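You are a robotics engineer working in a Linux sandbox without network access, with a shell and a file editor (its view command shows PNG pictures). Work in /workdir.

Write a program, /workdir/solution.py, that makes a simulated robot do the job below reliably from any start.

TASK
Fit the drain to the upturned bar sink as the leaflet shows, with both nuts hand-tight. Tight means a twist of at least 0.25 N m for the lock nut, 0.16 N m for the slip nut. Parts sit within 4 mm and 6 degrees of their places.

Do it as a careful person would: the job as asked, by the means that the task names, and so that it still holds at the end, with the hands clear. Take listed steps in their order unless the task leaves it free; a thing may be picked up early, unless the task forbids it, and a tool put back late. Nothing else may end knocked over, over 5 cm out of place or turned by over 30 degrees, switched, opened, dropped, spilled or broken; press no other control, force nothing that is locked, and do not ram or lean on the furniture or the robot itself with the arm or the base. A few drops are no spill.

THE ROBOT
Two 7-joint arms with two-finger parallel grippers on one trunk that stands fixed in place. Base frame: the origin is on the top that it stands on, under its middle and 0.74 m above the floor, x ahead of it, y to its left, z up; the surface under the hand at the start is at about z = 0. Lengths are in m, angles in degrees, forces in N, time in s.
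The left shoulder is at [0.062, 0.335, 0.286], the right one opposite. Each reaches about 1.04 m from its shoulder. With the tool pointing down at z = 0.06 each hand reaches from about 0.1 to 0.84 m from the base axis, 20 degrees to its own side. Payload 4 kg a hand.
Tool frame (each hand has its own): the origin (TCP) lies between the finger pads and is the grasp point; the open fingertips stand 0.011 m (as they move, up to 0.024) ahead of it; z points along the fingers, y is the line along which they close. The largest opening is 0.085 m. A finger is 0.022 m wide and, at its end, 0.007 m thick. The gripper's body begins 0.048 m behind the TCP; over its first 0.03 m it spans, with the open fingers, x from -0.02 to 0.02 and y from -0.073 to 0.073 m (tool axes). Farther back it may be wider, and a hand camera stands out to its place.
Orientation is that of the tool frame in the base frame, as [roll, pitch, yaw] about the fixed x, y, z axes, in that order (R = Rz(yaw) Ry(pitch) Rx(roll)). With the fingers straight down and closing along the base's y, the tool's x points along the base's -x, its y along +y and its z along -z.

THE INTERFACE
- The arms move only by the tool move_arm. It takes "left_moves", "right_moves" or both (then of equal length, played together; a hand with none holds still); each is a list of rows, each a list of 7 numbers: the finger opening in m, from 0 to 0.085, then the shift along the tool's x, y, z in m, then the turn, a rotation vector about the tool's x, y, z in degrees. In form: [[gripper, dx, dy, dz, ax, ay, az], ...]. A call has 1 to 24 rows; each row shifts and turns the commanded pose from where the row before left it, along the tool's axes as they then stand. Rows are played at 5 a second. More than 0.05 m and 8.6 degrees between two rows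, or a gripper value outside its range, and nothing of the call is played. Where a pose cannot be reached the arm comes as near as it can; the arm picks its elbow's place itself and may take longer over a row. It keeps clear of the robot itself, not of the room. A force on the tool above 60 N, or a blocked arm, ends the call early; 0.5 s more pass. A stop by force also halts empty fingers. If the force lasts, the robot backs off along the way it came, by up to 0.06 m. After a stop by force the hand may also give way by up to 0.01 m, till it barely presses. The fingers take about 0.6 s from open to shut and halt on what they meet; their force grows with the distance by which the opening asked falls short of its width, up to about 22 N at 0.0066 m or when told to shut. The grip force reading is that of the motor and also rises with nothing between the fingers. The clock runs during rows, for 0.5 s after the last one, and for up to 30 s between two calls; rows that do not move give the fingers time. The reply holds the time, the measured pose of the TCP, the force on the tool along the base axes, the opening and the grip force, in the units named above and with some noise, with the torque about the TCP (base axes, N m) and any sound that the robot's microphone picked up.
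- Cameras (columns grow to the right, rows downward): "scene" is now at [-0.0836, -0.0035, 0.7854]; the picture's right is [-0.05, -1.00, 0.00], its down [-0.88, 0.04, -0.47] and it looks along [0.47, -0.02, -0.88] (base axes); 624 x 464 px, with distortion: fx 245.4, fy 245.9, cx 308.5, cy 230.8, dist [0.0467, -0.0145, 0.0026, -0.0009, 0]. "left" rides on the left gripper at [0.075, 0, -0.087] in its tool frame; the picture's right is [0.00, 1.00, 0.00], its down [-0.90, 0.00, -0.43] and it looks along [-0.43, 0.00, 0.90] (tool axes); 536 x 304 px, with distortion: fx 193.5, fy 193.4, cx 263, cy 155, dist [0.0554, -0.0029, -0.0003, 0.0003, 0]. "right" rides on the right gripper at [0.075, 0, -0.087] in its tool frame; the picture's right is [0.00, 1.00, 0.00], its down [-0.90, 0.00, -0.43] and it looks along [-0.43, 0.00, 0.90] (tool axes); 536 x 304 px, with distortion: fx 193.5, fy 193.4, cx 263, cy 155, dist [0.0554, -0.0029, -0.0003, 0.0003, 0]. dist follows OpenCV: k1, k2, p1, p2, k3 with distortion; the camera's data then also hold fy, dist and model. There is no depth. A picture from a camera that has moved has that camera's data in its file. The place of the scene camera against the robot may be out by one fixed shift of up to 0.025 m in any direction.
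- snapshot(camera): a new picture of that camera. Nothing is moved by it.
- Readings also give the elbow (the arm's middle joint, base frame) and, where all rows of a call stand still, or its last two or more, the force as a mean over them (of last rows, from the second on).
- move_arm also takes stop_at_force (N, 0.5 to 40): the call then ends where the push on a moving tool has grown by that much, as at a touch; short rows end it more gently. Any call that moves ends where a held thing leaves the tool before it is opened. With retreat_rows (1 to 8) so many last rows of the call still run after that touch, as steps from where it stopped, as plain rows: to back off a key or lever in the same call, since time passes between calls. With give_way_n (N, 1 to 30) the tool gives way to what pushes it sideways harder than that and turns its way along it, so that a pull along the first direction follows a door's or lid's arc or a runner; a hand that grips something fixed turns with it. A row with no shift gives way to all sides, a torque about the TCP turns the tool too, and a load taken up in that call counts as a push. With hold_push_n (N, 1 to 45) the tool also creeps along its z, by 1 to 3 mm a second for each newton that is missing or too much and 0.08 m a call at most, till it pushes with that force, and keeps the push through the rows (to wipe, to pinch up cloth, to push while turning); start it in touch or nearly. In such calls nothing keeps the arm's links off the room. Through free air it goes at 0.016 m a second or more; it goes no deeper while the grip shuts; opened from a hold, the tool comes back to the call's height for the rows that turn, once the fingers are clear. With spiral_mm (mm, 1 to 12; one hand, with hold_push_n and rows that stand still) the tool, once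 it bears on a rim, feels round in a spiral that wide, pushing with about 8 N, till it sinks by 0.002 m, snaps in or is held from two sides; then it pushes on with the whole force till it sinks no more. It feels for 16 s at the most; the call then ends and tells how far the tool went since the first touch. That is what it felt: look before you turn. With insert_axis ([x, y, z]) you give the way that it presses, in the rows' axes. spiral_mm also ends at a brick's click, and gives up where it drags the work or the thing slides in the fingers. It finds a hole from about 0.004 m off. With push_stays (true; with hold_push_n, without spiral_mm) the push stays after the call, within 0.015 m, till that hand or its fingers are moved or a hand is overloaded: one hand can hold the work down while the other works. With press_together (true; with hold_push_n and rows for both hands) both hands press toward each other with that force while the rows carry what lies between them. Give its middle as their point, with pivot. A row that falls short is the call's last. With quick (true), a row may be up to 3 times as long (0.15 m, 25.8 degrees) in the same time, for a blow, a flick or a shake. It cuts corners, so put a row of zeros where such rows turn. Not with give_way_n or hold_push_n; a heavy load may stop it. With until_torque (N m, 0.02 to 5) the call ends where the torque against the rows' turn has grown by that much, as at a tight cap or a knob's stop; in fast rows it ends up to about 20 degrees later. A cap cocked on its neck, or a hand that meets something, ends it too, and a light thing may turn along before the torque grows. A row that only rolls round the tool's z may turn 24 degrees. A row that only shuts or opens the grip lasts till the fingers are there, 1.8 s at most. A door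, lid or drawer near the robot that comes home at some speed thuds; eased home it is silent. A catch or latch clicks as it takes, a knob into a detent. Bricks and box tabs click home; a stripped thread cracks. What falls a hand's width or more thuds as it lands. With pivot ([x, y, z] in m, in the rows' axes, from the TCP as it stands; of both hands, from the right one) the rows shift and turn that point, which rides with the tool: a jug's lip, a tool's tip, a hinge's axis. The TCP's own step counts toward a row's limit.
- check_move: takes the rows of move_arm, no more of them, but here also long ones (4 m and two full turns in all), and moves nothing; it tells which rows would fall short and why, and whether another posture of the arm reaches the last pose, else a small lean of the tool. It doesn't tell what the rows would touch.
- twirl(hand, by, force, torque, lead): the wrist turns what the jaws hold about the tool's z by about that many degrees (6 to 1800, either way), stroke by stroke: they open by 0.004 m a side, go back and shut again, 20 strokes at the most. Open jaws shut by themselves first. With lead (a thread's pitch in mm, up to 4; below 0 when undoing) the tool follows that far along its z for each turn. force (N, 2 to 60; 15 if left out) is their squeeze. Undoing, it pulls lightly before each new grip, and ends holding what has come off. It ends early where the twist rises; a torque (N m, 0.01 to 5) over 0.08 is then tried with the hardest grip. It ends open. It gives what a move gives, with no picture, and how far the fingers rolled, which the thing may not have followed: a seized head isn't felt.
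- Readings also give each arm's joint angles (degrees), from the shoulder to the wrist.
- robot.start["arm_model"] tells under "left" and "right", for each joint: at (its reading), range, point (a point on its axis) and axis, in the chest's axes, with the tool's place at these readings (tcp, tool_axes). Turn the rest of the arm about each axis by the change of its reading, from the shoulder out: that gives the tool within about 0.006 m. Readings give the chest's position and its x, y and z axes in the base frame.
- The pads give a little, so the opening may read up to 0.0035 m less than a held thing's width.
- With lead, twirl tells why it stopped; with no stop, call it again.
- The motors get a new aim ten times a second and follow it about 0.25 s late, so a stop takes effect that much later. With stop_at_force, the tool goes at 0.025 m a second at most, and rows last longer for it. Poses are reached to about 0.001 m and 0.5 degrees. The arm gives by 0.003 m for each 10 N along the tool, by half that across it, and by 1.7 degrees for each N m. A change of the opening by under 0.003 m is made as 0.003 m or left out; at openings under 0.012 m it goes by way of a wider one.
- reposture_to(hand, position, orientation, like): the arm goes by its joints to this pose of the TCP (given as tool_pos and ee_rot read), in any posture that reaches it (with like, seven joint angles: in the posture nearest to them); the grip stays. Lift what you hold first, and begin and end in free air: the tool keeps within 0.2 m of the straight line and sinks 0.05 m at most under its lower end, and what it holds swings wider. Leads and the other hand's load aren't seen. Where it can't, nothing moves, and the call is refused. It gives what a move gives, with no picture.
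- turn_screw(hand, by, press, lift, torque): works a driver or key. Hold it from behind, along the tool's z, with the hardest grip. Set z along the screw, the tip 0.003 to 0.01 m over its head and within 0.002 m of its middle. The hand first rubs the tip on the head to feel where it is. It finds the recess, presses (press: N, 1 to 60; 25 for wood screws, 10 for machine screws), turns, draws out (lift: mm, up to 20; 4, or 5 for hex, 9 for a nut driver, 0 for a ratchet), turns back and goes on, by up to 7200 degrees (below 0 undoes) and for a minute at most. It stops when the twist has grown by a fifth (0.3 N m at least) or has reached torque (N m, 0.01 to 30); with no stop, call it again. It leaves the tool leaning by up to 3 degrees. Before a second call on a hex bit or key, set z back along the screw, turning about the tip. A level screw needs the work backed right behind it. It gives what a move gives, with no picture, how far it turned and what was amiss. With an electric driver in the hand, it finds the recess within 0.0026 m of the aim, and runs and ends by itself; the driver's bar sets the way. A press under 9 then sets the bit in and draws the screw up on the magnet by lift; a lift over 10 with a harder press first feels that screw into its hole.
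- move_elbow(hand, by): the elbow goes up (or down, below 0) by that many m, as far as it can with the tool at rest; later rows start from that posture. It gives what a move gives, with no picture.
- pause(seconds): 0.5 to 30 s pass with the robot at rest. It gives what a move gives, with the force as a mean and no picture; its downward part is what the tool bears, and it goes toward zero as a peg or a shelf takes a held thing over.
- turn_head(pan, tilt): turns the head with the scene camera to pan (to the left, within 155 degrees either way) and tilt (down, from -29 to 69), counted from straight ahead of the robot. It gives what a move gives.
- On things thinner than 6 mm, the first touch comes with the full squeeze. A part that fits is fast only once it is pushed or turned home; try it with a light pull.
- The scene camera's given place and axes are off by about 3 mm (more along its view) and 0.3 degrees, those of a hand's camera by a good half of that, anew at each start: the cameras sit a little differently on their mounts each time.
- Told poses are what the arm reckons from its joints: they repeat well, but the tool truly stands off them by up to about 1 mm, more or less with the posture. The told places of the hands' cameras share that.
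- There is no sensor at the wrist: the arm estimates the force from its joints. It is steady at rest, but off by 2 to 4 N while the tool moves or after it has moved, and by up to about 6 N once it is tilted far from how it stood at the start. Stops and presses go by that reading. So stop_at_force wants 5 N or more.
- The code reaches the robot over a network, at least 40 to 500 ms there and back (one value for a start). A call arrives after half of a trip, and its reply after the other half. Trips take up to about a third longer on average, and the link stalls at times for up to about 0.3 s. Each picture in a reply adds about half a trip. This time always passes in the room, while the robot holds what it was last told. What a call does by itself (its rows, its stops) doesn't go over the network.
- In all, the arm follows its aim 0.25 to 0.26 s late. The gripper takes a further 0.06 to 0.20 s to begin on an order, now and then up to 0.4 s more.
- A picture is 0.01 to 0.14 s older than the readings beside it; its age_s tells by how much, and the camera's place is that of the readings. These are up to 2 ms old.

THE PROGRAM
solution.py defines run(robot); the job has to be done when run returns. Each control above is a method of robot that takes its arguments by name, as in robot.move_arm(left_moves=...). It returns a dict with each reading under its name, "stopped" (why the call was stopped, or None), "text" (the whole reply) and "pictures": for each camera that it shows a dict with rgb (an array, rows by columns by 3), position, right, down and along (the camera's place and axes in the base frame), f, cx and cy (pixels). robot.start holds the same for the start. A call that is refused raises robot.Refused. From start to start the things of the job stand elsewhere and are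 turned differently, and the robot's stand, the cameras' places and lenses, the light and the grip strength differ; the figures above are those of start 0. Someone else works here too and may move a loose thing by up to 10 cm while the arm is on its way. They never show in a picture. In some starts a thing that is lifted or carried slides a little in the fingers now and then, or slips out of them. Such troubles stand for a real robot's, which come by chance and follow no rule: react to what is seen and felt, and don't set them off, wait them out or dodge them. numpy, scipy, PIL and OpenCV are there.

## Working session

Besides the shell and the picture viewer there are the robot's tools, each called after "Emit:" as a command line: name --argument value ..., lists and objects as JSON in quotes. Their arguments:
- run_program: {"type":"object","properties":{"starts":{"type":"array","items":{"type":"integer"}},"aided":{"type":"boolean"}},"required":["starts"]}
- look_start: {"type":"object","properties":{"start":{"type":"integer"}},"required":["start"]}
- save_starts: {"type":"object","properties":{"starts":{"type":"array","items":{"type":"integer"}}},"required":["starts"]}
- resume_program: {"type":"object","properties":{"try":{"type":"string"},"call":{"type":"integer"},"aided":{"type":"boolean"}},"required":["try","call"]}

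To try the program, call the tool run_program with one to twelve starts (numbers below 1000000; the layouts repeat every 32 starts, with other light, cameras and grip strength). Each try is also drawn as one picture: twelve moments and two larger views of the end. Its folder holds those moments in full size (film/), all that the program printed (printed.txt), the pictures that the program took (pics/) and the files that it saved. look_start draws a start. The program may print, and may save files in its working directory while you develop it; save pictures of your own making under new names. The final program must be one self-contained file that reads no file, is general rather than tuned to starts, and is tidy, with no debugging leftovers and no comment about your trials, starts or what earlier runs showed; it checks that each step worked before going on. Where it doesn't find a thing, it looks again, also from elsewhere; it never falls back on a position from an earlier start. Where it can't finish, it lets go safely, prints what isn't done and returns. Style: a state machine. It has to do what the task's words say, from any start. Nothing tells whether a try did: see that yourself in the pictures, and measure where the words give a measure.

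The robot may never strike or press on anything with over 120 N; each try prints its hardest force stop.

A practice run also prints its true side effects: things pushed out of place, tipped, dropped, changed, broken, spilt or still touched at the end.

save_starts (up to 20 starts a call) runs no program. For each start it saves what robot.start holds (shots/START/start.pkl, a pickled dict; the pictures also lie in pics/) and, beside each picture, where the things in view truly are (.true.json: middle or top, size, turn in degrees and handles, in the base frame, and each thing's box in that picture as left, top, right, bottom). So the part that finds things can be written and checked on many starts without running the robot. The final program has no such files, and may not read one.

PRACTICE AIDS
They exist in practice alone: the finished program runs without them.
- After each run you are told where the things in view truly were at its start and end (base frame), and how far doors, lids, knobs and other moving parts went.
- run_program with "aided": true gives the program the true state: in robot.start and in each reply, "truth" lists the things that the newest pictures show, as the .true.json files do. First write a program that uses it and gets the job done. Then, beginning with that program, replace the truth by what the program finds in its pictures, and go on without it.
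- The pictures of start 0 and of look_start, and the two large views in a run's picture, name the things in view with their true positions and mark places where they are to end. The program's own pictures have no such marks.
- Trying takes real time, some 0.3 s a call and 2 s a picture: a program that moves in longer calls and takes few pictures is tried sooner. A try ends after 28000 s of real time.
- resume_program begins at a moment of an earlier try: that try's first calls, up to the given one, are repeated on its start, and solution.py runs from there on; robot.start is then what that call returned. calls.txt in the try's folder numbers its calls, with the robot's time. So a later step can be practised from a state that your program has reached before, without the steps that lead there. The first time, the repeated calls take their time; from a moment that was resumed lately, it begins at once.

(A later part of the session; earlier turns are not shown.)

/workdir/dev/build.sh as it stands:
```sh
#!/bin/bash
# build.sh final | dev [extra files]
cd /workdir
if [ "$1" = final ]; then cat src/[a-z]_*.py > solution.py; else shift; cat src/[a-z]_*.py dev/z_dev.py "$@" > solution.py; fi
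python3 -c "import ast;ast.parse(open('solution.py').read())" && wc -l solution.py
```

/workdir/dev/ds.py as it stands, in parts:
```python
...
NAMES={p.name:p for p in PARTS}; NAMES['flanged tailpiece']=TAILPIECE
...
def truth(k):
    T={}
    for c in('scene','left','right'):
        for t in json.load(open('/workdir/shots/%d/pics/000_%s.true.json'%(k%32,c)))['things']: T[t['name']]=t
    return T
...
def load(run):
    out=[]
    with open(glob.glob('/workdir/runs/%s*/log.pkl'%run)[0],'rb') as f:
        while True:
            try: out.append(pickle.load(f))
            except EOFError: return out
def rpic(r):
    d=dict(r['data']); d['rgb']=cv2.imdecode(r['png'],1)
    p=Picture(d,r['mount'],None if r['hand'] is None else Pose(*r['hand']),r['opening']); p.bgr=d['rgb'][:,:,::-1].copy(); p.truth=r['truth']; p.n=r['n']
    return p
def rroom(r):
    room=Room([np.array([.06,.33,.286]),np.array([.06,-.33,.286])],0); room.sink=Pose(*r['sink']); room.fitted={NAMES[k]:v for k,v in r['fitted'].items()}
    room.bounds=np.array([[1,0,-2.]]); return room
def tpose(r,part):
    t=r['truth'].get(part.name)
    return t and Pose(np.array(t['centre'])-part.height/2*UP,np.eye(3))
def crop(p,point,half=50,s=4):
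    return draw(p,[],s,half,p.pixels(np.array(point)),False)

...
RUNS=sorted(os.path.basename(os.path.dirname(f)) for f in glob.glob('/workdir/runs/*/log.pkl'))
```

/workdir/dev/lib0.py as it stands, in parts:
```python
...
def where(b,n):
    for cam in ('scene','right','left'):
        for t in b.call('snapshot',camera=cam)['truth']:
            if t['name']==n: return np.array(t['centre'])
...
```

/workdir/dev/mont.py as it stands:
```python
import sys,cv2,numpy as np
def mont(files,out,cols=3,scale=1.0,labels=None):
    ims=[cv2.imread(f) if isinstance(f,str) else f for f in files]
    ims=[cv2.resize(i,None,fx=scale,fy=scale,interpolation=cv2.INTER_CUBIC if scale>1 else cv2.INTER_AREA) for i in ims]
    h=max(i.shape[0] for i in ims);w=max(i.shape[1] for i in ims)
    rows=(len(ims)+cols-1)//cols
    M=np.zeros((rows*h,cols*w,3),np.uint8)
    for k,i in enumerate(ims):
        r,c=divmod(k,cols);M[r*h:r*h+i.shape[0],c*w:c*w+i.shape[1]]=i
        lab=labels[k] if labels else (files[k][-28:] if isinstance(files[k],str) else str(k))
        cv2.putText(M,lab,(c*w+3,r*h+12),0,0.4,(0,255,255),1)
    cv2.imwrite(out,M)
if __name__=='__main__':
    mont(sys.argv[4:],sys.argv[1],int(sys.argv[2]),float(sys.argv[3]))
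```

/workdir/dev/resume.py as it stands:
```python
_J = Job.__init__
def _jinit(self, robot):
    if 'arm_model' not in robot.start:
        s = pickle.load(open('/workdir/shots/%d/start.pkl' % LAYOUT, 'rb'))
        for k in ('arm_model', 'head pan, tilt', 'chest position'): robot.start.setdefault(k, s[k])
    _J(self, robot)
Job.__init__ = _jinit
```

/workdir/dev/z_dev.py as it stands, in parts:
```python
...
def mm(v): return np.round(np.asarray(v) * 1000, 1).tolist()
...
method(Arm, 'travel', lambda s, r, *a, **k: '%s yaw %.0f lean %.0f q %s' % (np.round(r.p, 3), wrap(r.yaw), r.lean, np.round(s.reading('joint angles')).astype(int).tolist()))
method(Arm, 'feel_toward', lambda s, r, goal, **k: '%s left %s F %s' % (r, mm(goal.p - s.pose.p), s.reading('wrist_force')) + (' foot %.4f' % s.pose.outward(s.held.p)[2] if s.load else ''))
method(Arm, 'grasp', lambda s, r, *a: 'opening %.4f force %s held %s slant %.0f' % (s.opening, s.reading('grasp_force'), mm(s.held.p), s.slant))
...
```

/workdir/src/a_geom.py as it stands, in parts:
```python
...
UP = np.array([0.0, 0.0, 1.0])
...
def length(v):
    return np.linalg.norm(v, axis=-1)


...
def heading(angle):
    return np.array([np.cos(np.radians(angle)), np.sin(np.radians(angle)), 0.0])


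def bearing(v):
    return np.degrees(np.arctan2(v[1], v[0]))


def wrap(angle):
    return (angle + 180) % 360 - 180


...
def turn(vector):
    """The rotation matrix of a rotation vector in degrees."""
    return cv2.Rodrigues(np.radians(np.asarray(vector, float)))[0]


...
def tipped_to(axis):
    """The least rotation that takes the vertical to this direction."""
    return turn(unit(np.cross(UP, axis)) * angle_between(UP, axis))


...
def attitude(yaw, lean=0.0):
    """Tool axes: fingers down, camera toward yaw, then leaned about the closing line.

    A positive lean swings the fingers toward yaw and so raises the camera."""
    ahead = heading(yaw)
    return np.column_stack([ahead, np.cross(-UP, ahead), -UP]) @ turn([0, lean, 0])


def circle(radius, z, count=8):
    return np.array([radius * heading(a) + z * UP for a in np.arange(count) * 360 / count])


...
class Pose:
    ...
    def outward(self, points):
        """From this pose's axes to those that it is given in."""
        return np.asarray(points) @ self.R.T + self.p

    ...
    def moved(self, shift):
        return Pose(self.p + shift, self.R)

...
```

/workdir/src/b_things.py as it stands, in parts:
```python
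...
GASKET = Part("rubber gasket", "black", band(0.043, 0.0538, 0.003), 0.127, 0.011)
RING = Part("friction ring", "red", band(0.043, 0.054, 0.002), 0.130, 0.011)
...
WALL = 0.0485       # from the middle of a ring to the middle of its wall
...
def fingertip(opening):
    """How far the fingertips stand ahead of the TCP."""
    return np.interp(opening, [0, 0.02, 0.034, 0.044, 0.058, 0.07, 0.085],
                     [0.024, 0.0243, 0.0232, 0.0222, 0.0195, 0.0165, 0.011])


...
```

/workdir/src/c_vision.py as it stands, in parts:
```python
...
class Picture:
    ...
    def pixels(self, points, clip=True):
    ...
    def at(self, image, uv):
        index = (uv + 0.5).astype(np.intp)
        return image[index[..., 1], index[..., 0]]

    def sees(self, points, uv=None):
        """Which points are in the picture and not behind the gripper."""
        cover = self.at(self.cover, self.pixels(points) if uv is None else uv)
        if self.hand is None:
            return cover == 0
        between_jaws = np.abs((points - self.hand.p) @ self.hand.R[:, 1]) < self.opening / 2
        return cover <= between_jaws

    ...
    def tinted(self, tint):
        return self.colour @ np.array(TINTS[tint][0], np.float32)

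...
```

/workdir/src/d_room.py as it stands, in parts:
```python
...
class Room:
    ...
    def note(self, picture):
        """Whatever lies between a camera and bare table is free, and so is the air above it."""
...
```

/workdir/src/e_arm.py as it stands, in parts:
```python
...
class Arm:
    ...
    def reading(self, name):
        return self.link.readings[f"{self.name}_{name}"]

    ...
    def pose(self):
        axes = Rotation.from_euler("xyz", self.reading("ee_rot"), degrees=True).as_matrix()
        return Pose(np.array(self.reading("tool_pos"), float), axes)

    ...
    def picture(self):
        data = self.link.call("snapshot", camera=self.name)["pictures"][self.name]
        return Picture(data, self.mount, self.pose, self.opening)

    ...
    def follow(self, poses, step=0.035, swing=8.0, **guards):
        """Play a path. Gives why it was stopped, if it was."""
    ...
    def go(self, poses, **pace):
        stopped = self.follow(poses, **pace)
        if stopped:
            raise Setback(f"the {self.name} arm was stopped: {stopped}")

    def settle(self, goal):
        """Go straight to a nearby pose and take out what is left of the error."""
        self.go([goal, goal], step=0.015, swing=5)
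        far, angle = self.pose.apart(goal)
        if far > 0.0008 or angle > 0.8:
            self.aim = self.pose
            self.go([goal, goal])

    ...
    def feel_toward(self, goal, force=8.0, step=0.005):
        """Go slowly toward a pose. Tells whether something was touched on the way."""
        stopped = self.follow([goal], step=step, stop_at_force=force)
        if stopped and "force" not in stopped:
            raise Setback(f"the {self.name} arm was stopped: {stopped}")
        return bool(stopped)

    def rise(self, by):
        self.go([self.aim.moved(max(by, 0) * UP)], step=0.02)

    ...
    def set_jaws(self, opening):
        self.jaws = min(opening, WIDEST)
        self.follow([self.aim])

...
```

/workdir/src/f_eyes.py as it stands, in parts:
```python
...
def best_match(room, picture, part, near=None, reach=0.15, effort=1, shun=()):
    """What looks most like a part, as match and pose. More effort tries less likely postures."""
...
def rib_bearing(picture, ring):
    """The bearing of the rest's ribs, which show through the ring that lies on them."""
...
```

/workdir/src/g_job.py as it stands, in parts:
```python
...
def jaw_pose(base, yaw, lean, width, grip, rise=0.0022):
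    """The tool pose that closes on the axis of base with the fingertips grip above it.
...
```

```bash
cd /workdir; grep -E "RES|Error" runs/030_start4/printed.txt | cut -c1-200
```

```text
RES 0.002 0.0000 15 0 z -0.8 0.4 F 2.1 4.1 opening 0.0 22.0([0.174, 0.166, 0.001], [0.0, 0.002], 0) lifted 0.0 25.7 ([0.174, 0.166, 0.001], [0.0, 0.002], 0)
RES 0.002 0.0000 30 0 z -0.9 -0.1 F 1.9 4.6 opening 0.0 22.2([0.173, 0.166, 0.001], [0.0, 0.002], 0) lifted 0.0 25.5 ([0.173, 0.166, 0.001], [0.0, 0.002], 0)
RES 0.002 0.0000 45 0 z -1.3 -0.3 F 0.8 5.4 opening 0.0 21.9([0.174, 0.166, 0.001], [0.0, 0.002], 0) lifted 0.0 25.7 ([0.174, 0.166, 0.001], [0.0, 0.002], 0)
RES 0.002 0.0000 55 0 z -1.5 -1.4 F 1.2 1.2 opening 0.0101 32.0([0.174, 0.166, 0.001], [0.0, 0.002], 0) lifted 0.0101 32.0 ([0.175, 0.166, 0.023], [0.022, 0.023], 0)
RES 0.008 0.0000 0 0 z -0.7 0.3 F 12.4 13.1 opening 0.0 6.6([0.176, 0.17, 0.001], [0.0, 0.002], 0) lifted 0.0008 0.0 ([0.175, 0.167, 0.001], [0.0, 0.002], 0)
RES 0.008 0.0000 30 0 z -1.1 -0.0 F 13.8 13.8 opening 0.0 12.6([0.177, 0.168, 0.001], [0.0, 0.002], 0) lifted 0.0 0.0 ([0.176, 0.166, 0.001], [0.0, 0.002], 0)
RES 0.002 0.0000 0 3 z -0.7 -0.2 F 2.8 2.5 opening 0.0 25.5([0.175, 0.165, 0.001], [0.0, 0.002], 0) lifted 0.0 25.5 ([0.175, 0.165, 0.001], [0.0, 0.002], 0)
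RES 0.002 0.0000 0 -3 z -0.6 0.1 F 2.4 2.8 opening 0.0 21.8([0.178, 0.169, 0.001], [0.0, 0.002], 0) lifted 0.0 25.4 ([0.178, 0.168, 0.001], [0.0, 0.002], 0)
RES 0.002 0.0000 0 9 z -0.6 -1.4 F 4.9 3.5 opening 0.0 26.0([0.175, 0.166, 0.001], [0.0, 0.002], 0) lifted 0.0 25.8 ([0.175, 0.166, 0.001], [0.0, 0.002], 0)
RES 0.002 0.0000 0 -9 z -0.1 -1.1 F 4.5 1.9 opening 0.0 25.2([0.178, 0.169, 0.001], [0.0, 0.002], 0) lifted 0.0 25.4 ([0.178, 0.169, 0.001], [0.0, 0.002], 0)
TypeError: <lambda>() takes 3 positional arguments but 5 were given
```

View /workdir/dev/m.png

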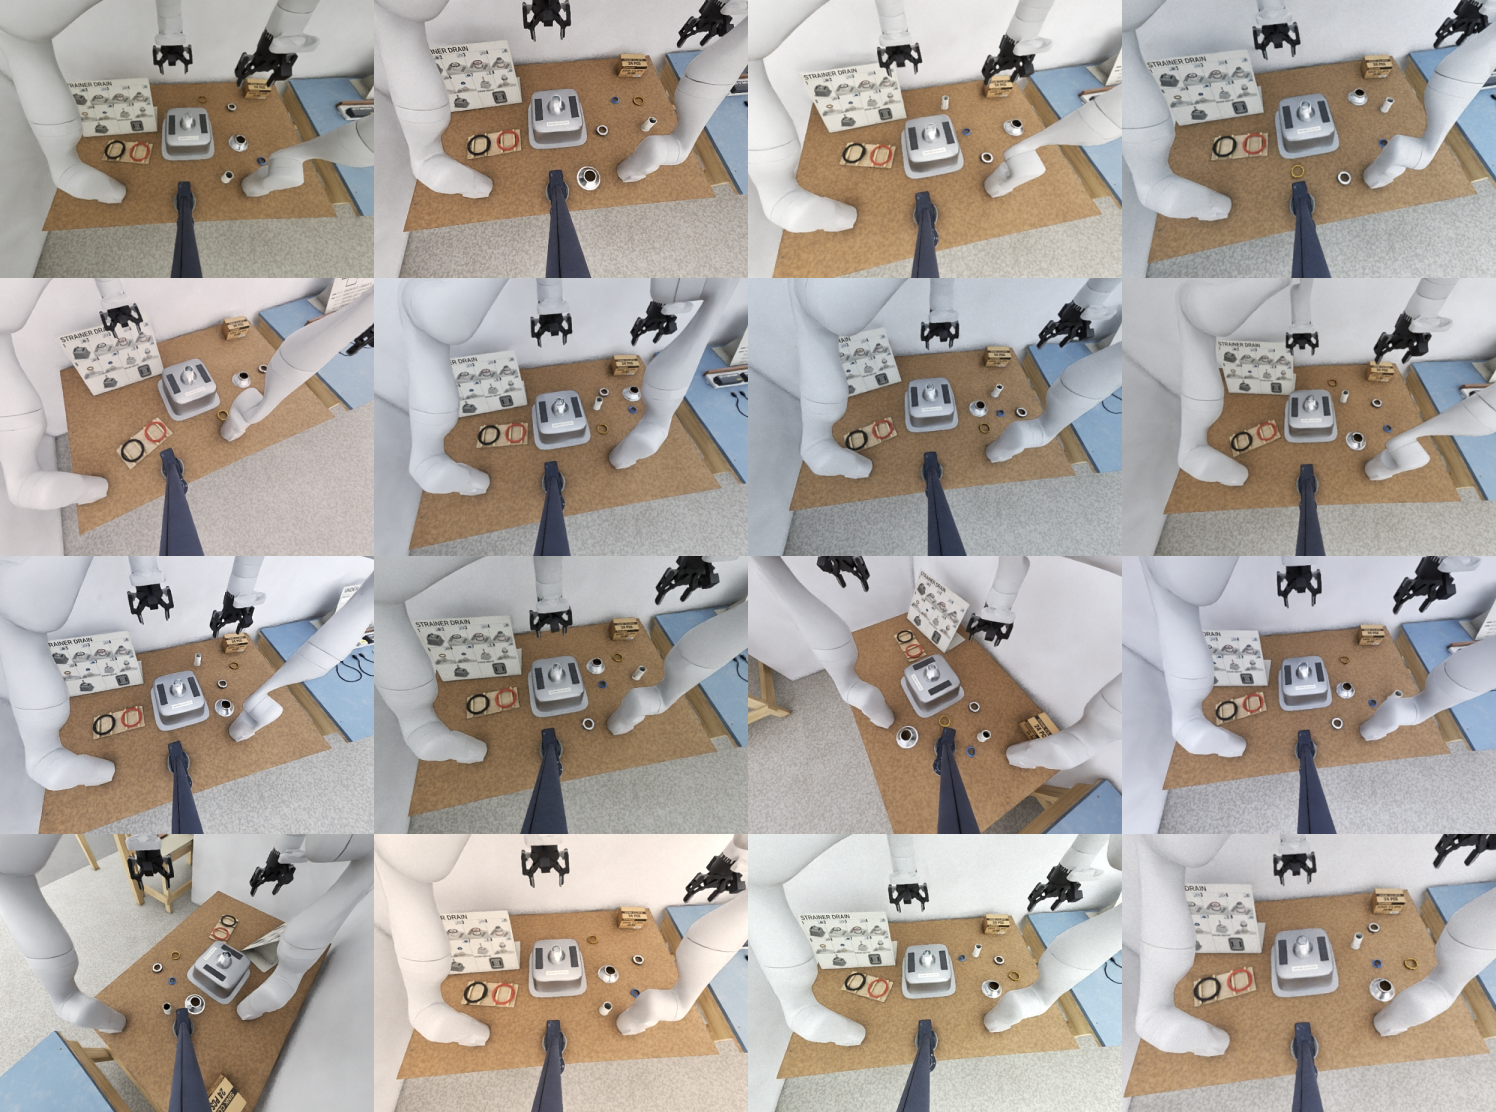

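```bash
cd /workdir; sed -i 's/lambda s, r, goal, \*\*k: /lambda s, r, goal, *a, **k: /' dev/z_dev.py; cat > dev/x4.py <<'E'
LAYOUT = 4
def dev_main(job):
    arm = job.arms[1]; job.arm = arm; arm.jaws = 0.032
    def tr():
        t = arm.picture().truth[RING.name]; return t['centre'], t['foot_top_z'], t['tilt']
    goal = arm.pose; yaw = 135
    side = 90 if wrap(goal.yaw - bearing(goal.p - np.array(tr()[0]))) > 0 else -90
    for press, lean, pre in [(p, l, pre) for l in (50, 55, 60, 65, 70) for p, pre in ((0.002, 0.02), (0.002, 0.032), (0.004, 0.02), (0.004, 0.032), (0.007, 0.02))]:
        try:
            c = np.array(tr()[0]) * [1, 1, 0]
            g = jaw_pose(Pose(c + WALL * heading(yaw - side), np.eye(3)), yaw, lean, 0.011, 0.0, 0.0001)
            arm.jaws = pre
            arm.go([g.moved(0.03 * UP)]); arm.settle(g.moved(0.008 * UP))
            arm.go([g.moved(-press * UP)] * 2, step=0.003)
            z0, F0 = mm(arm.pose.p - g.p)[2], arm.reading('wrist_force')[2]
            arm.set_jaws(0.0)
            s = 'RES %s %s %s z %s %s F %s %s opening %s %s' % (lean, press, pre, z0, mm(arm.pose.p - g.p)[2], F0, arm.reading('wrist_force')[2], arm.opening, arm.reading('grasp_force'))
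            arm.follow([g.moved(0.04 * UP)], step=0.02)
            if arm.opening > 0.005: arm.follow([arm.aim.moved([-0.03, 0, 0.03]), arm.aim], step=0.03)
            print(s, 'lifted', arm.opening, arm.reading('grasp_force'), tr())
            arm.follow([g.moved(0.002 * UP)], step=0.01); arm.set_jaws(0.025); arm.go([g.moved(0.03 * UP)])
        except Setback as e:
            print('RES', e); arm.aim = arm.pose; arm.set_jaws(0.032); arm.go([goal])
    for opening, push, move in ((0.085, 5, [-0.05, -0.02, 0]), (0.085, 3, [0.05, 0.0, 0])):
        c = np.array(tr()[0]) * [1, 1, 0]
        g = Pose(c + (fingertip(opening) + 0.0015) * UP, attitude(100)); arm.jaws = opening
        arm.go([g.moved(0.03 * UP)]); arm.settle(g.moved(0.006 * UP)); arm.feel_toward(g.moved(-0.006 * UP), 6, 0.002)
        print('RES down', mm(arm.pose.p - g.p), arm.reading('wrist_force'), arm.opening, tr())
        s = arm.follow([arm.aim.moved(move)], step=0.008, hold_push_n=push)
        print('RES drag', opening, push, s, mm(arm.pose.p - g.p), arm.reading('wrist_force'), arm.opening, tr())
        arm.aim = arm.pose; arm.rise(0.04)
E
dev/build.sh dev dev/resume.py dev/x4.py
```

```text
1923 solution.py
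```

Emit:
resume_program --try "027_start4" --call 91 --aided true

```text
start 4: the program ran to its end; ended at 443 s after 188 calls; force stops 3, the hardest at 60 N; side effects: none; picture: runs/031_start4/film.png
truly, at the start (base frame, m): rubber gasket middle [0.346, 0.305, 0.02], turned -106.0 degrees; friction ring middle [0.309, 0.174, 0.019], turned -106.0 degrees; lock shell middle [0.346, -0.557, 0.021], turned 28.0 degrees; tailpiece washer middle [0.368, -0.292, 0.006], turned -168.0 degrees; flanged tailpiece middle [0.569, -0.213, 0.038], turned 141.0 degrees; slip nut middle [0.197, -0.344, 0.008], turned -124.0 degrees; bar sink middle [0.31, -0.08, 0.097], turned -90.0 degrees; drain leaflet middle [0.611, 0.239, 0.133], turned -87.0 degrees
truly, at the end (base frame, m): rubber gasket middle [0.346, 0.305, 0.02], turned -106.0 degrees; friction ring middle [0.056, 0.128, 0.001], turned 172.0 degrees; lock shell middle [0.346, -0.557, 0.021], turned 28.0 degrees; flanged tailpiece middle [0.569, -0.213, 0.038], turned 141.0 degrees; lock nut middle [0.078, -0.445, 0.005], turned -55.0 degrees; slip nut middle [0.197, -0.344, 0.008], turned -124.0 degrees; seal rest middle [0.328, 0.239, 0.009], turned -106.0 degrees; bar sink middle [0.306, -0.086, 0.097], turned -90.0 degrees; drain leaflet middle [0.611, 0.239, 0.133], turned -87.0 degrees
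e, trunk or arm so far: 60 N', 'stops so far: 15, the hardest at 60 N', 'stopped in row 11 (right hand): the arm was blocked; the commanded pose is now the measured one']
RES the right arm was stopped: stopped in row 11 (right hand): the arm was blocked; the commanded pose is now the measured one
     >> 171 move_arm ['the right forearm leant on something, up to 5 N', 'hardest press of base, trunk or arm so far: 60 N', 'stops so far: 15, the hardest at 60 N']
     >> 172 move_arm ['hardest press of base, trunk or arm so far: 60 N', 'stops so far: 15, the hardest at 60 N']
     >> 174 move_arm ['hardest press of base, trunk or arm so far: 60 N', 'stops so far: 15, the hardest at 60 N']
     >> 175 move_arm ['hardest press of base, trunk or arm so far: 60 N', 'stops so far: 15, the hardest at 60 N']
     >> 176 move_arm ['hardest press of base, trunk or arm so far: 60 N', 'stops so far: 15, the hardest at 60 N', 'stopped in row 7 (right hand): the force on the tool changed by as much as was asked; the commanded pose now l']
    176 right feel_toward True left [-0.6, -0.6, -6.1] F [-0.1, 0.5, 0.3]
RES down [0.6, 0.6, 0.1] [-0.1, 0.5, 0.3] 0.0851 ([0.067, 0.147, 0.001], [0.0, 0.002], 0)
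     >> 178 move_arm ['hardest press of base, trunk or arm so far: 60 N', 'stops so far: 15, the hardest at 60 N']
RES drag 0.085 5 None [-48.9, -18.8, -0.5] [2.0, 1.4, 3.8] 0.0851 ([0.021, 0.129, 0.001], [0.0, 0.002], 0)
     >> 180 move_arm ['hardest press of base, trunk or arm so far: 60 N', 'stops so far: 15, the hardest at 60 N']
     >> 182 move_arm ['hardest press of base, trunk or arm so far: 60 N', 'stops so far: 15, the hardest at 60 N']
     >> 183 move_arm ['hardest press of base, trunk or arm so far: 60 N', 'stops so far: 15, the hardest at 60 N']
     >> 184 move_arm ['hardest press of base, trunk or arm so far: 60 N', 'stops so far: 15, the hardest at 60 N', 'stopped in row 7 (right hand): the force on the tool changed by as much as was asked; the commanded pose now l']
    184 right feel_toward True left [-0.1, -1.3, -5.7] F [0.5, -0.7, -0.4]
RES down [0.1, 1.3, -0.3] [0.5, -0.7, -0.4] 0.0851 ([0.021, 0.129, 0.001], [0.0, 0.002], 0)
     >> 186 move_arm ['hardest press of base, trunk or arm so far: 60 N', 'stops so far: 15, the hardest at 60 N']
RES drag 0.085 3 None [50.0, 0.6, -2.2] [-1.2, 0.1, 1.4] 0.0851 ([0.056, 0.128, 0.001], [0.0, 0.002], 0)
     >> 188 move_arm ['hardest press of base, trunk or arm so far: 60 N', 'stops so far: 15, the hardest at 60 N']
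```

```bash
cd /workdir; grep -E "RES|Error" runs/031_start4/printed.txt | cut -c1-200
```

```text
RES 50 0.002 0.02 z -1.4 0.0 F 1.5 2.3 opening 0.0 21.9 lifted 0.0 25.8 ([0.173, 0.166, 0.001], [0.0, 0.002], 0)
RES 50 0.002 0.032 z -1.9 -0.3 F 1.2 -0.1 opening 0.0 25.4 lifted 0.0 25.8 ([0.18, 0.169, 0.001], [0.0, 0.002], 0)
RES 50 0.004 0.02 z -1.5 -1.4 F 5.3 4.0 opening 0.0101 31.8 lifted 0.0101 32.1 ([0.179, 0.171, 0.04], [0.038, 0.041], 1)
RES 50 0.004 0.032 z -2.1 -1.4 F 4.7 5.2 opening 0.0101 32.4 lifted 0.0101 31.7 ([0.183, 0.167, 0.039], [0.038, 0.041], 1)
RES 50 0.007 0.02 z -1.5 -1.4 F 9.4 9.8 opening 0.0101 30.8 lifted 0.0101 29.8 ([0.183, 0.167, 0.037], [0.036, 0.038], 0)
RES 55 0.002 0.02 z -1.6 -1.5 F 1.2 1.1 opening 0.0101 31.7 lifted 0.0101 31.3 ([0.184, 0.168, 0.042], [0.041, 0.043], 0)
RES 55 0.002 0.032 z -1.3 -1.2 F -1.0 -0.9 opening 0.0101 31.9 lifted 0.0101 31.9 ([0.184, 0.168, 0.042], [0.041, 0.043], 0)
RES 55 0.004 0.02 z -1.7 -1.6 F 5.7 4.9 opening 0.0101 30.8 lifted 0.0101 30.1 ([0.185, 0.169, 0.039], [0.038, 0.04], 0)
RES 55 0.004 0.032 z -2.1 -1.5 F 1.8 2.9 opening 0.0101 31.6 lifted 0.0101 31.8 ([0.184, 0.168, 0.04], [0.039, 0.041], 0)
RES 55 0.007 0.02 z -1.6 -1.5 F 6.7 7.7 opening 0.0101 31.7 lifted 0.0 25.6 ([0.067, 0.146, 0.001], [0.0, 0.002], 0)
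RES the right arm was stopped: stopped in row 4 (right hand): the arm was blocked; the commanded pose is now the measured one
RES the right arm was stopped: stopped in row 11 (right hand): the arm was blocked; the commanded pose is now the measured one
RES the right arm was stopped: stopped in row 11 (right hand): the force on the tool passed its limit at 60 N (the readings are from after the stop); the commanded pose is now the measured one
RES the right arm was stopped: stopped in row 11 (right hand): the arm was blocked (forearm on something outside); the commanded pose is now the measured one
RES the right arm was stopped: stopped in row 11 (right hand): the arm was blocked; the commanded pose is now the measured one
RES the right arm was stopped: stopped in row 11 (right hand): the arm was blocked (forearm on something outside); the commanded pose is now the measured one
RES the right arm was stopped: stopped in row 11 (right hand): the arm was blocked; the commanded pose is now the measured one
RES the right arm was stopped: stopped in row 11 (right hand): the arm was blocked; the commanded pose is now the measured one
RES the right arm was stopped: stopped in row 11 (right hand): the arm was blocked; the commanded pose is now the measured one
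RES the right arm was stopped: stopped in row 11 (right hand): the arm was blocked (forearm on something outside); the commanded pose is now the measured one
RES the right arm was stopped: stopped in row 11 (right hand): the arm was blocked (forearm on something outside); the commanded pose is now the measured one
RES the right arm was stopped: stopped in row 11 (right hand): the force on the tool passed its limit at 60 N (the readings are from after the stop); the commanded pose is now the measured one
RES the right arm was stopped: stopped in row 11 (right hand): the force on the tool passed its limit at 60 N (the readings are from after the stop); the commanded pose is now the measured one
RES the right arm was stopped: stopped in row 11 (right hand): the arm was blocked (forearm on something outside); the commanded pose is now the measured one
RES the right arm was stopped: stopped in row 11 (right hand): the arm was blocked; the commanded pose is now the measured one
RES down [0.6, 0.6, 0.1] [-0.1, 0.5, 0.3] 0.0851 ([0.067, 0.147, 0.001], [0.0, 0.002], 0)
RES drag 0.085 5 None [-48.9, -18.8, -0.5] [2.0, 1.4, 3.8] 0.0851 ([0.021, 0.129, 0.001], [0.0, 0.002], 0)
RES down [0.1, 1.3, -0.3] [0.5, -0.7, -0.4] 0.0851 ([0.021, 0.129, 0.001], [0.0, 0.002], 0)
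RES drag 0.085 3 None [50.0, 0.6, -2.2] [-1.2, 0.1, 1.4] 0.0851 ([0.056, 0.128, 0.001], [0.0, 0.002], 0)
```

```bash
cd /workdir; cat > dev/t.py <<'E'
from ds import *
SP=np.arange(0,360,10)
def rough(picture, ring):
    steep = length(np.dstack(np.gradient(cv2.GaussianBlur(np.log(picture.tinted("light")), (0, 0), 0.8))))
    lanes = np.array([(WALL + side * out, along, 0) for side in (-1, 1) for out in np.arange(0.011, 0.026, 0.002) for along in np.arange(-0.016, 0.017, 0.002)])
    frame = Pose(ring.p, tipped_to(ring.axis))
    out=[]
    for spoke in SP:
        points = frame.outward(lanes @ turn(spoke * UP).T)
        v = np.where(picture.sees(points), picture.at(steep, picture.pixels(points)), 0.05)
        out.append(np.sqrt(np.mean(v**2)))
    return np.array(out)
ims=[]
for run in RUNS:
    if int(run[:3])>27: continue
    for r in load(run):
        if r['state'] in('find',) and r['hand'] and r['part'] in ('rubber gasket','friction ring') and r['opening']>0.06 and r['part'] in r['truth'] and r['sink']:
            part=NAMES[r['part']]; p=rpic(r); room=rroom(r); t=tpose(r,part)
            if length((p.camera.p+0.29*p.camera.axis-t.p))>0.08: continue
            m,pose=best_match(room,p,part,t.p,0.04,3)
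            if m<0.6: continue
            v=rough(p,pose); rb=rib_bearing(p,pose)
            print(run,r['n'],'%.2f'%m,'best-rib',[int(wrap(2*(SP[k]-rb))/2) for k in np.argsort(v)[:6]],np.round([v.min(),np.median(v),v.max()],3))
            im=crop(p,pose.p,60,2.2)
            c=p.pixels(pose.p)
            for s,x in zip(SP,v):
                u=(p.pixels(Pose(pose.p,tipped_to(pose.axis)).outward(WALL*heading(s)))-c)*2.2+132
                q=(x-v.min())/0.03
                cv2.circle(im,tuple(int(a) for a in u),3,(0,int(255*max(0,1-q)),0) if q<1 else (255,0,0),-1)
            ims.append(im)
ims=ims[-36:]
while len(ims)%6: ims.append(0*ims[0])
cv2.imwrite('dev/m.png',np.vstack([np.hstack(ims[i:i+6]) for i in range(0,len(ims),6)]))
E
export OMP_NUM_THREADS=1 OPENBLAS_NUM_THREADS=1; time python3 dev/t.py
```

```text
020_start1 20 0.98 best-rib [4, -5, 14, -15, 44, 54] [0.066 0.108 0.132]
020_start1 49 0.98 best-rib [5, 15, -4, -4, 5, -14] [0.052 0.124 0.251]
022_start2 33 0.98 best-rib [-4, -14, 5, -24, -34, 55] [0.072 0.109 0.129]
022_start2 87 0.98 best-rib [-4, 5, 5, -4, -14, 15] [0.041 0.103 0.16 ]
022_start7 34 0.98 best-rib [-6, 3, 3, -6, 13, 43] [0.068 0.097 0.128]
022_start7 68 0.98 best-rib [3, -6, -6, 3, -16, 13] [0.042 0.103 0.164]
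023_start1 34 0.98 best-rib [-4, -14, 5, 15, -54, 55] [0.067 0.11  0.141]
023_start1 65 0.98 best-rib [-4, 5, -4, -14, 5, 15] [0.041 0.125 0.242]
023_start8 30 0.96 best-rib [0, 10, -9, 20, -49, -19] [0.047 0.082 0.11 ]
023_start8 78 0.96 best-rib [0, -10, -20, 9, 9, -30] [0.038 0.088 0.111]
026_start2 33 0.98 best-rib [-5, 4, -15, 14, -55, -25] [0.061 0.115 0.141]
026_start2 81 0.98 best-rib [-2, 7, 17, -12, 27, 77] [0.034 0.091 0.122]
026_start2 100 0.96 best-rib [30, 10, 20, 0, -79, -89] [0.049 0.083 0.136]
026_start2 130 0.95 best-rib [-74, 85, 75, -84, 65, 55] [0.032 0.109 0.171]
026_start2 163 0.96 best-rib [39, 29, 19, 9, 0, -10] [0.04  0.084 0.117]
026_start2 196 0.98 best-rib [5, -4, -14, 15, 25, 35] [0.036 0.11  0.138]
026_start4 35 0.96 best-rib [-13, -3, 6, -23, 6, -3] [0.058 0.104 0.138]
026_start4 54 0.89 best-rib [-3, 6, 16, -13, 56, -33] [0.042 0.098 0.119]
026_start4 93 0.95 best-rib [-31, -41, -1, -21, -11, -51] [0.037 0.08  0.111]
026_start4 118 0.94 best-rib [22, 12, 32, 2, -7, 42] [0.071 0.111 0.165]
026_start4 144 0.97 best-rib [-2, 7, -2, -12, 7, 17] [0.052 0.103 0.143]
026_start4 164 0.97 best-rib [-47, -37, -57, -27, -67, -77] [0.024 0.074 0.116]
026_start4 188 0.98 best-rib [61, 21, 71, 31, 11, 1] [0.032 0.081 0.115]
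026_start4 203 0.94 best-rib [78, 68, 8, -1, 58, -11] [0.025 0.083 0.142]
026_start4 219 0.95 best-rib [-84, -74, -64, -54, 25, 5] [0.028 0.08  0.122]
026_start4 240 0.96 best-rib [84, 74, -85, 64, -75, 4] [0.029 0.081 0.132]
026_start4 260 0.96 best-rib [-75, -65, -85, 84, 14, -55] [0.034 0.078 0.129]
026_start4 281 0.97 best-rib [87, 77, 67, 27, 37, -82] [0.029 0.078 0.115]
026_start4 294 0.96 best-rib [8, -1, -51, -61, -81, -71] [0.022 0.081 0.131]
026_start4 314 0.95 best-rib [22, 12, -27, -37, 32, -47] [0.028 0.086 0.13 ]
026_start4 358 0.97 best-rib [-69, 80, 70, 50, -79, 60] [0.022 0.03  0.107]
026_start4 387 0.82 best-rib [-59, -49, -69, -89, -79, -39] [0.026 0.035 0.105]
026_start4 408 0.96 best-rib [-64, -84, -74, 85, 75, -54] [0.022 0.032 0.107]
027_start2 32 0.98 best-rib [4, -5, 14, -15, 44, 54] [0.047 0.117 0.154]
027_start4 34 0.97 best-rib [-2, 7, -12, 57, 47, -22] [0.053 0.101 0.13 ]
real	0m21.143s
user	0m20.846s
sys	0m0.190s
```

View /workdir/dev/m.png

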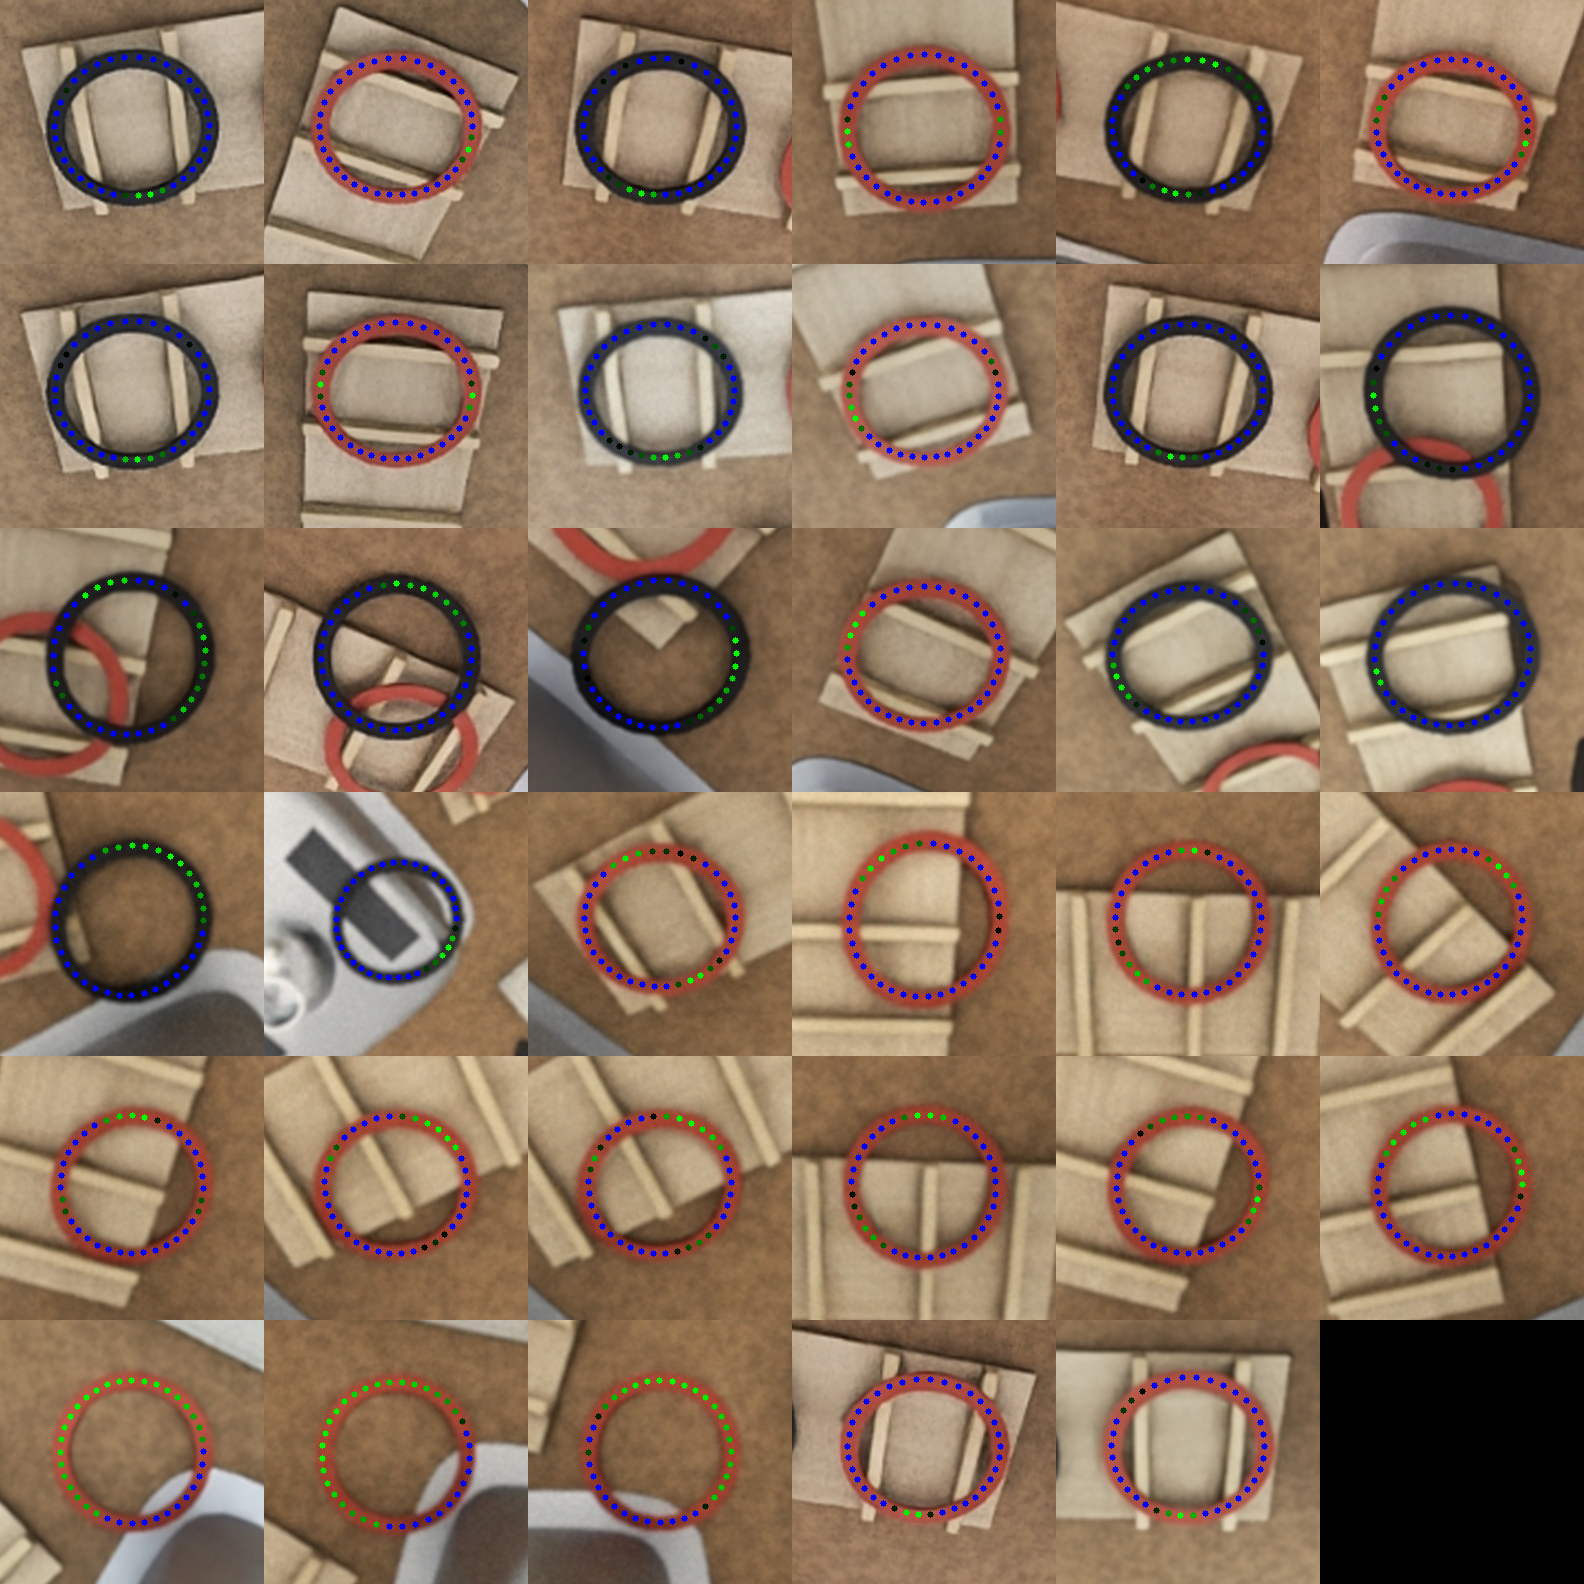

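```bash
cd /workdir; cat > dev/t.py <<'E'
from ds import *
SP=np.arange(0,360,5)
def rough(picture, ring, w, half, lo, hi, drop):
    steep = length(np.dstack(np.gradient(cv2.GaussianBlur(np.log(picture.tinted("light")), (0, 0), 0.8))))
    frame = Pose(ring.p-drop*UP, tipped_to(ring.axis))
    out=[]
    for side in (-1,1):
        lanes = np.array([(WALL + side * out, along, 0) for out in np.arange(lo, hi, 0.002) for along in np.arange(-half, half+1e-4, 0.002)])
        points = frame.outward(np.array([lanes @ turn(spoke * UP).T for spoke in SP]))
        out.append(np.sqrt(np.mean(np.where(picture.sees(points), picture.at(steep, picture.pixels(points)), 0.05)**2,axis=1)))
    return out[0]+w*out[1]
C=[]
for run in RUNS:
    if int(run[:3])>27: continue
    for r in load(run):
        if r['state'] in('find','pick') and r['hand'] and r['part'] in ('rubber gasket','friction ring') and r['opening']>0.06 and r['part'] in r['truth'] and r['sink']:
            part=NAMES[r['part']]; p=rpic(r); room=rroom(r); t=tpose(r,part)
            if abs(t.p[2]-0.018)>0.002 or r['truth'][part.name]['tilt']>0 or (int(run[:3])==26 and r['n']>60 and part is GASKET): continue
            m,pose=best_match(room,p,part,t.p,0.04,1)
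            if m<0.6: continue
            C.append((r['state'],p,pose,rib_bearing(p,pose)))
for st in('find','pick'):
  for w,half,lo,hi,drop in [(1,.016,.011,.026,0),(0.5,.016,.011,.026,0),(0.25,.016,.011,.026,0),(0,.016,.011,.026,0),(0.3,.014,.012,.024,0),(0.3,.014,.012,.024,0.003),(0.3,.012,.012,.024,0)]:
    G=[];B=[];E=[]
    for s,p,pose,rb in C:
        if s!=st: continue
        v=rough(p,pose,w,half,lo,hi,drop); d=np.abs(wrap(SP-rb))
        G.append(max(v[d<10].min(),v[d>170].min())); B.append(v[(d>22)&(d<158)].min()); E.append(abs(wrap(2*(SP[v.argmin()]-rb))/2))
    G,B=np.array(G),np.array(B)
    print(st,len(G),w,half,drop,'good',np.round([np.median(G),G.max()],3),'bad',np.round([B.min(),np.median(B)],3),'ratio min %.2f med %.2f'%((B/G).min(),np.median(B/G)),'err',np.round([np.median(E),max(E)]))
E
export OMP_NUM_THREADS=1 OPENBLAS_NUM_THREADS=1; time python3 dev/t.py
```

```text
find 22 1 0.016 0 good [0.149 0.223] bad [0.104 0.135] ratio min 0.56 med 0.82 err [ 4. 60.]
find 22 0.5 0.016 0 good [0.103 0.161] bad [0.072 0.103] ratio min 0.76 med 1.07 err [ 5. 55.]
find 22 0.25 0.016 0 good [0.082 0.156] bad [0.047 0.081] ratio min 0.69 med 0.94 err [ 5. 60.]
find 22 0 0.016 0 good [0.073 0.15 ] bad [0.021 0.047] ratio min 0.34 med 0.72 err [15. 60.]
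find 22 0.3 0.014 0 good [0.082 0.166] bad [0.052 0.074] ratio min 0.52 med 0.99 err [ 5. 34.]
find 22 0.3 0.014 0.003 good [0.078 0.157] bad [0.05  0.078] ratio min 0.49 med 1.02 err [ 5. 26.]
find 22 0.3 0.012 0 good [0.078 0.168] bad [0.05 0.07] ratio min 0.50 med 0.97 err [ 5. 40.]
pick 23 1 0.016 0 good [0.112 0.172] bad [0.081 0.11 ] ratio min 0.63 med 1.00 err [ 5. 12.]
pick 23 0.5 0.016 0 good [0.08  0.127] bad [0.055 0.078] ratio min 0.66 med 1.00 err [ 6. 68.]
pick 23 0.25 0.016 0 good [0.065 0.104] bad [0.039 0.057] ratio min 0.58 med 0.90 err [10. 68.]
pick 23 0 0.016 0 good [0.053 0.086] bad [0.024 0.033] ratio min 0.31 med 0.67 err [14. 68.]
pick 23 0.3 0.014 0 good [0.058 0.094] bad [0.039 0.061] ratio min 0.67 med 0.93 err [ 9. 88.]
pick 23 0.3 0.014 0.003 good [0.054 0.107] bad [0.039 0.063] ratio min 0.67 med 1.09 err [ 5. 18.]
pick 23 0.3 0.012 0 good [0.055 0.089] bad [0.036 0.058] ratio min 0.69 med 0.94 err [ 9. 83.]
real	0m8.424s
user	0m8.070s
sys	0m0.318s
```

```bash
cd /workdir; cat > dev/t.py <<'E'
from ds import *
ims=[]
for run in ('027_start2','027_start4','023_start8','022_start7','023_start1','026_start4'):
    L=load(run); room=None
    for r in L:
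        if r['sink'] is None: continue
        if room is None: room=rroom(r)
        p=rpic(r)
        if r['hand'] is None or (r['opening']>0.08 and not r['load']): room.note(p)
        if r['n']>(70 if run[:3]=='027' else 200): break
    f=room.free[0]; im=np.dstack([f*200,f*200,f*200]).astype(np.uint8)
    d=ndimage.distance_transform_edt(f)*room.CELL
    im[d>0.075]=(0,200,0)
    t=[r['truth']['seal rest'] for r in L if 'seal rest' in r['truth']][0]
    im=cv2.resize(im,None,fx=4,fy=4,interpolation=0)
    c=np.array([(a*t['size'][0]/2,b*t['size'][1]/2,0) for a,b in((1,1),(1,-1),(-1,-1),(-1,1))])@turn(t['yaw']*UP).T+t['centre']
    cv2.polylines(im,[(((c[:,:2]-room.CORNER)/room.CELL+0.5)*4)[:,::-1].astype(np.int32)],True,(0,0,255),1)
    ims.append(im[::-1,::-1][:,40:-40])
cv2.imwrite('dev/m.png',np.vstack([np.hstack(ims[i:i+3]) for i in range(0,6,3)]))
E
export OMP_NUM_THREADS=1 OPENBLAS_NUM_THREADS=1; time python3 dev/t.py
```

```text
real	0m3.143s
user	0m2.998s
sys	0m0.097s
```

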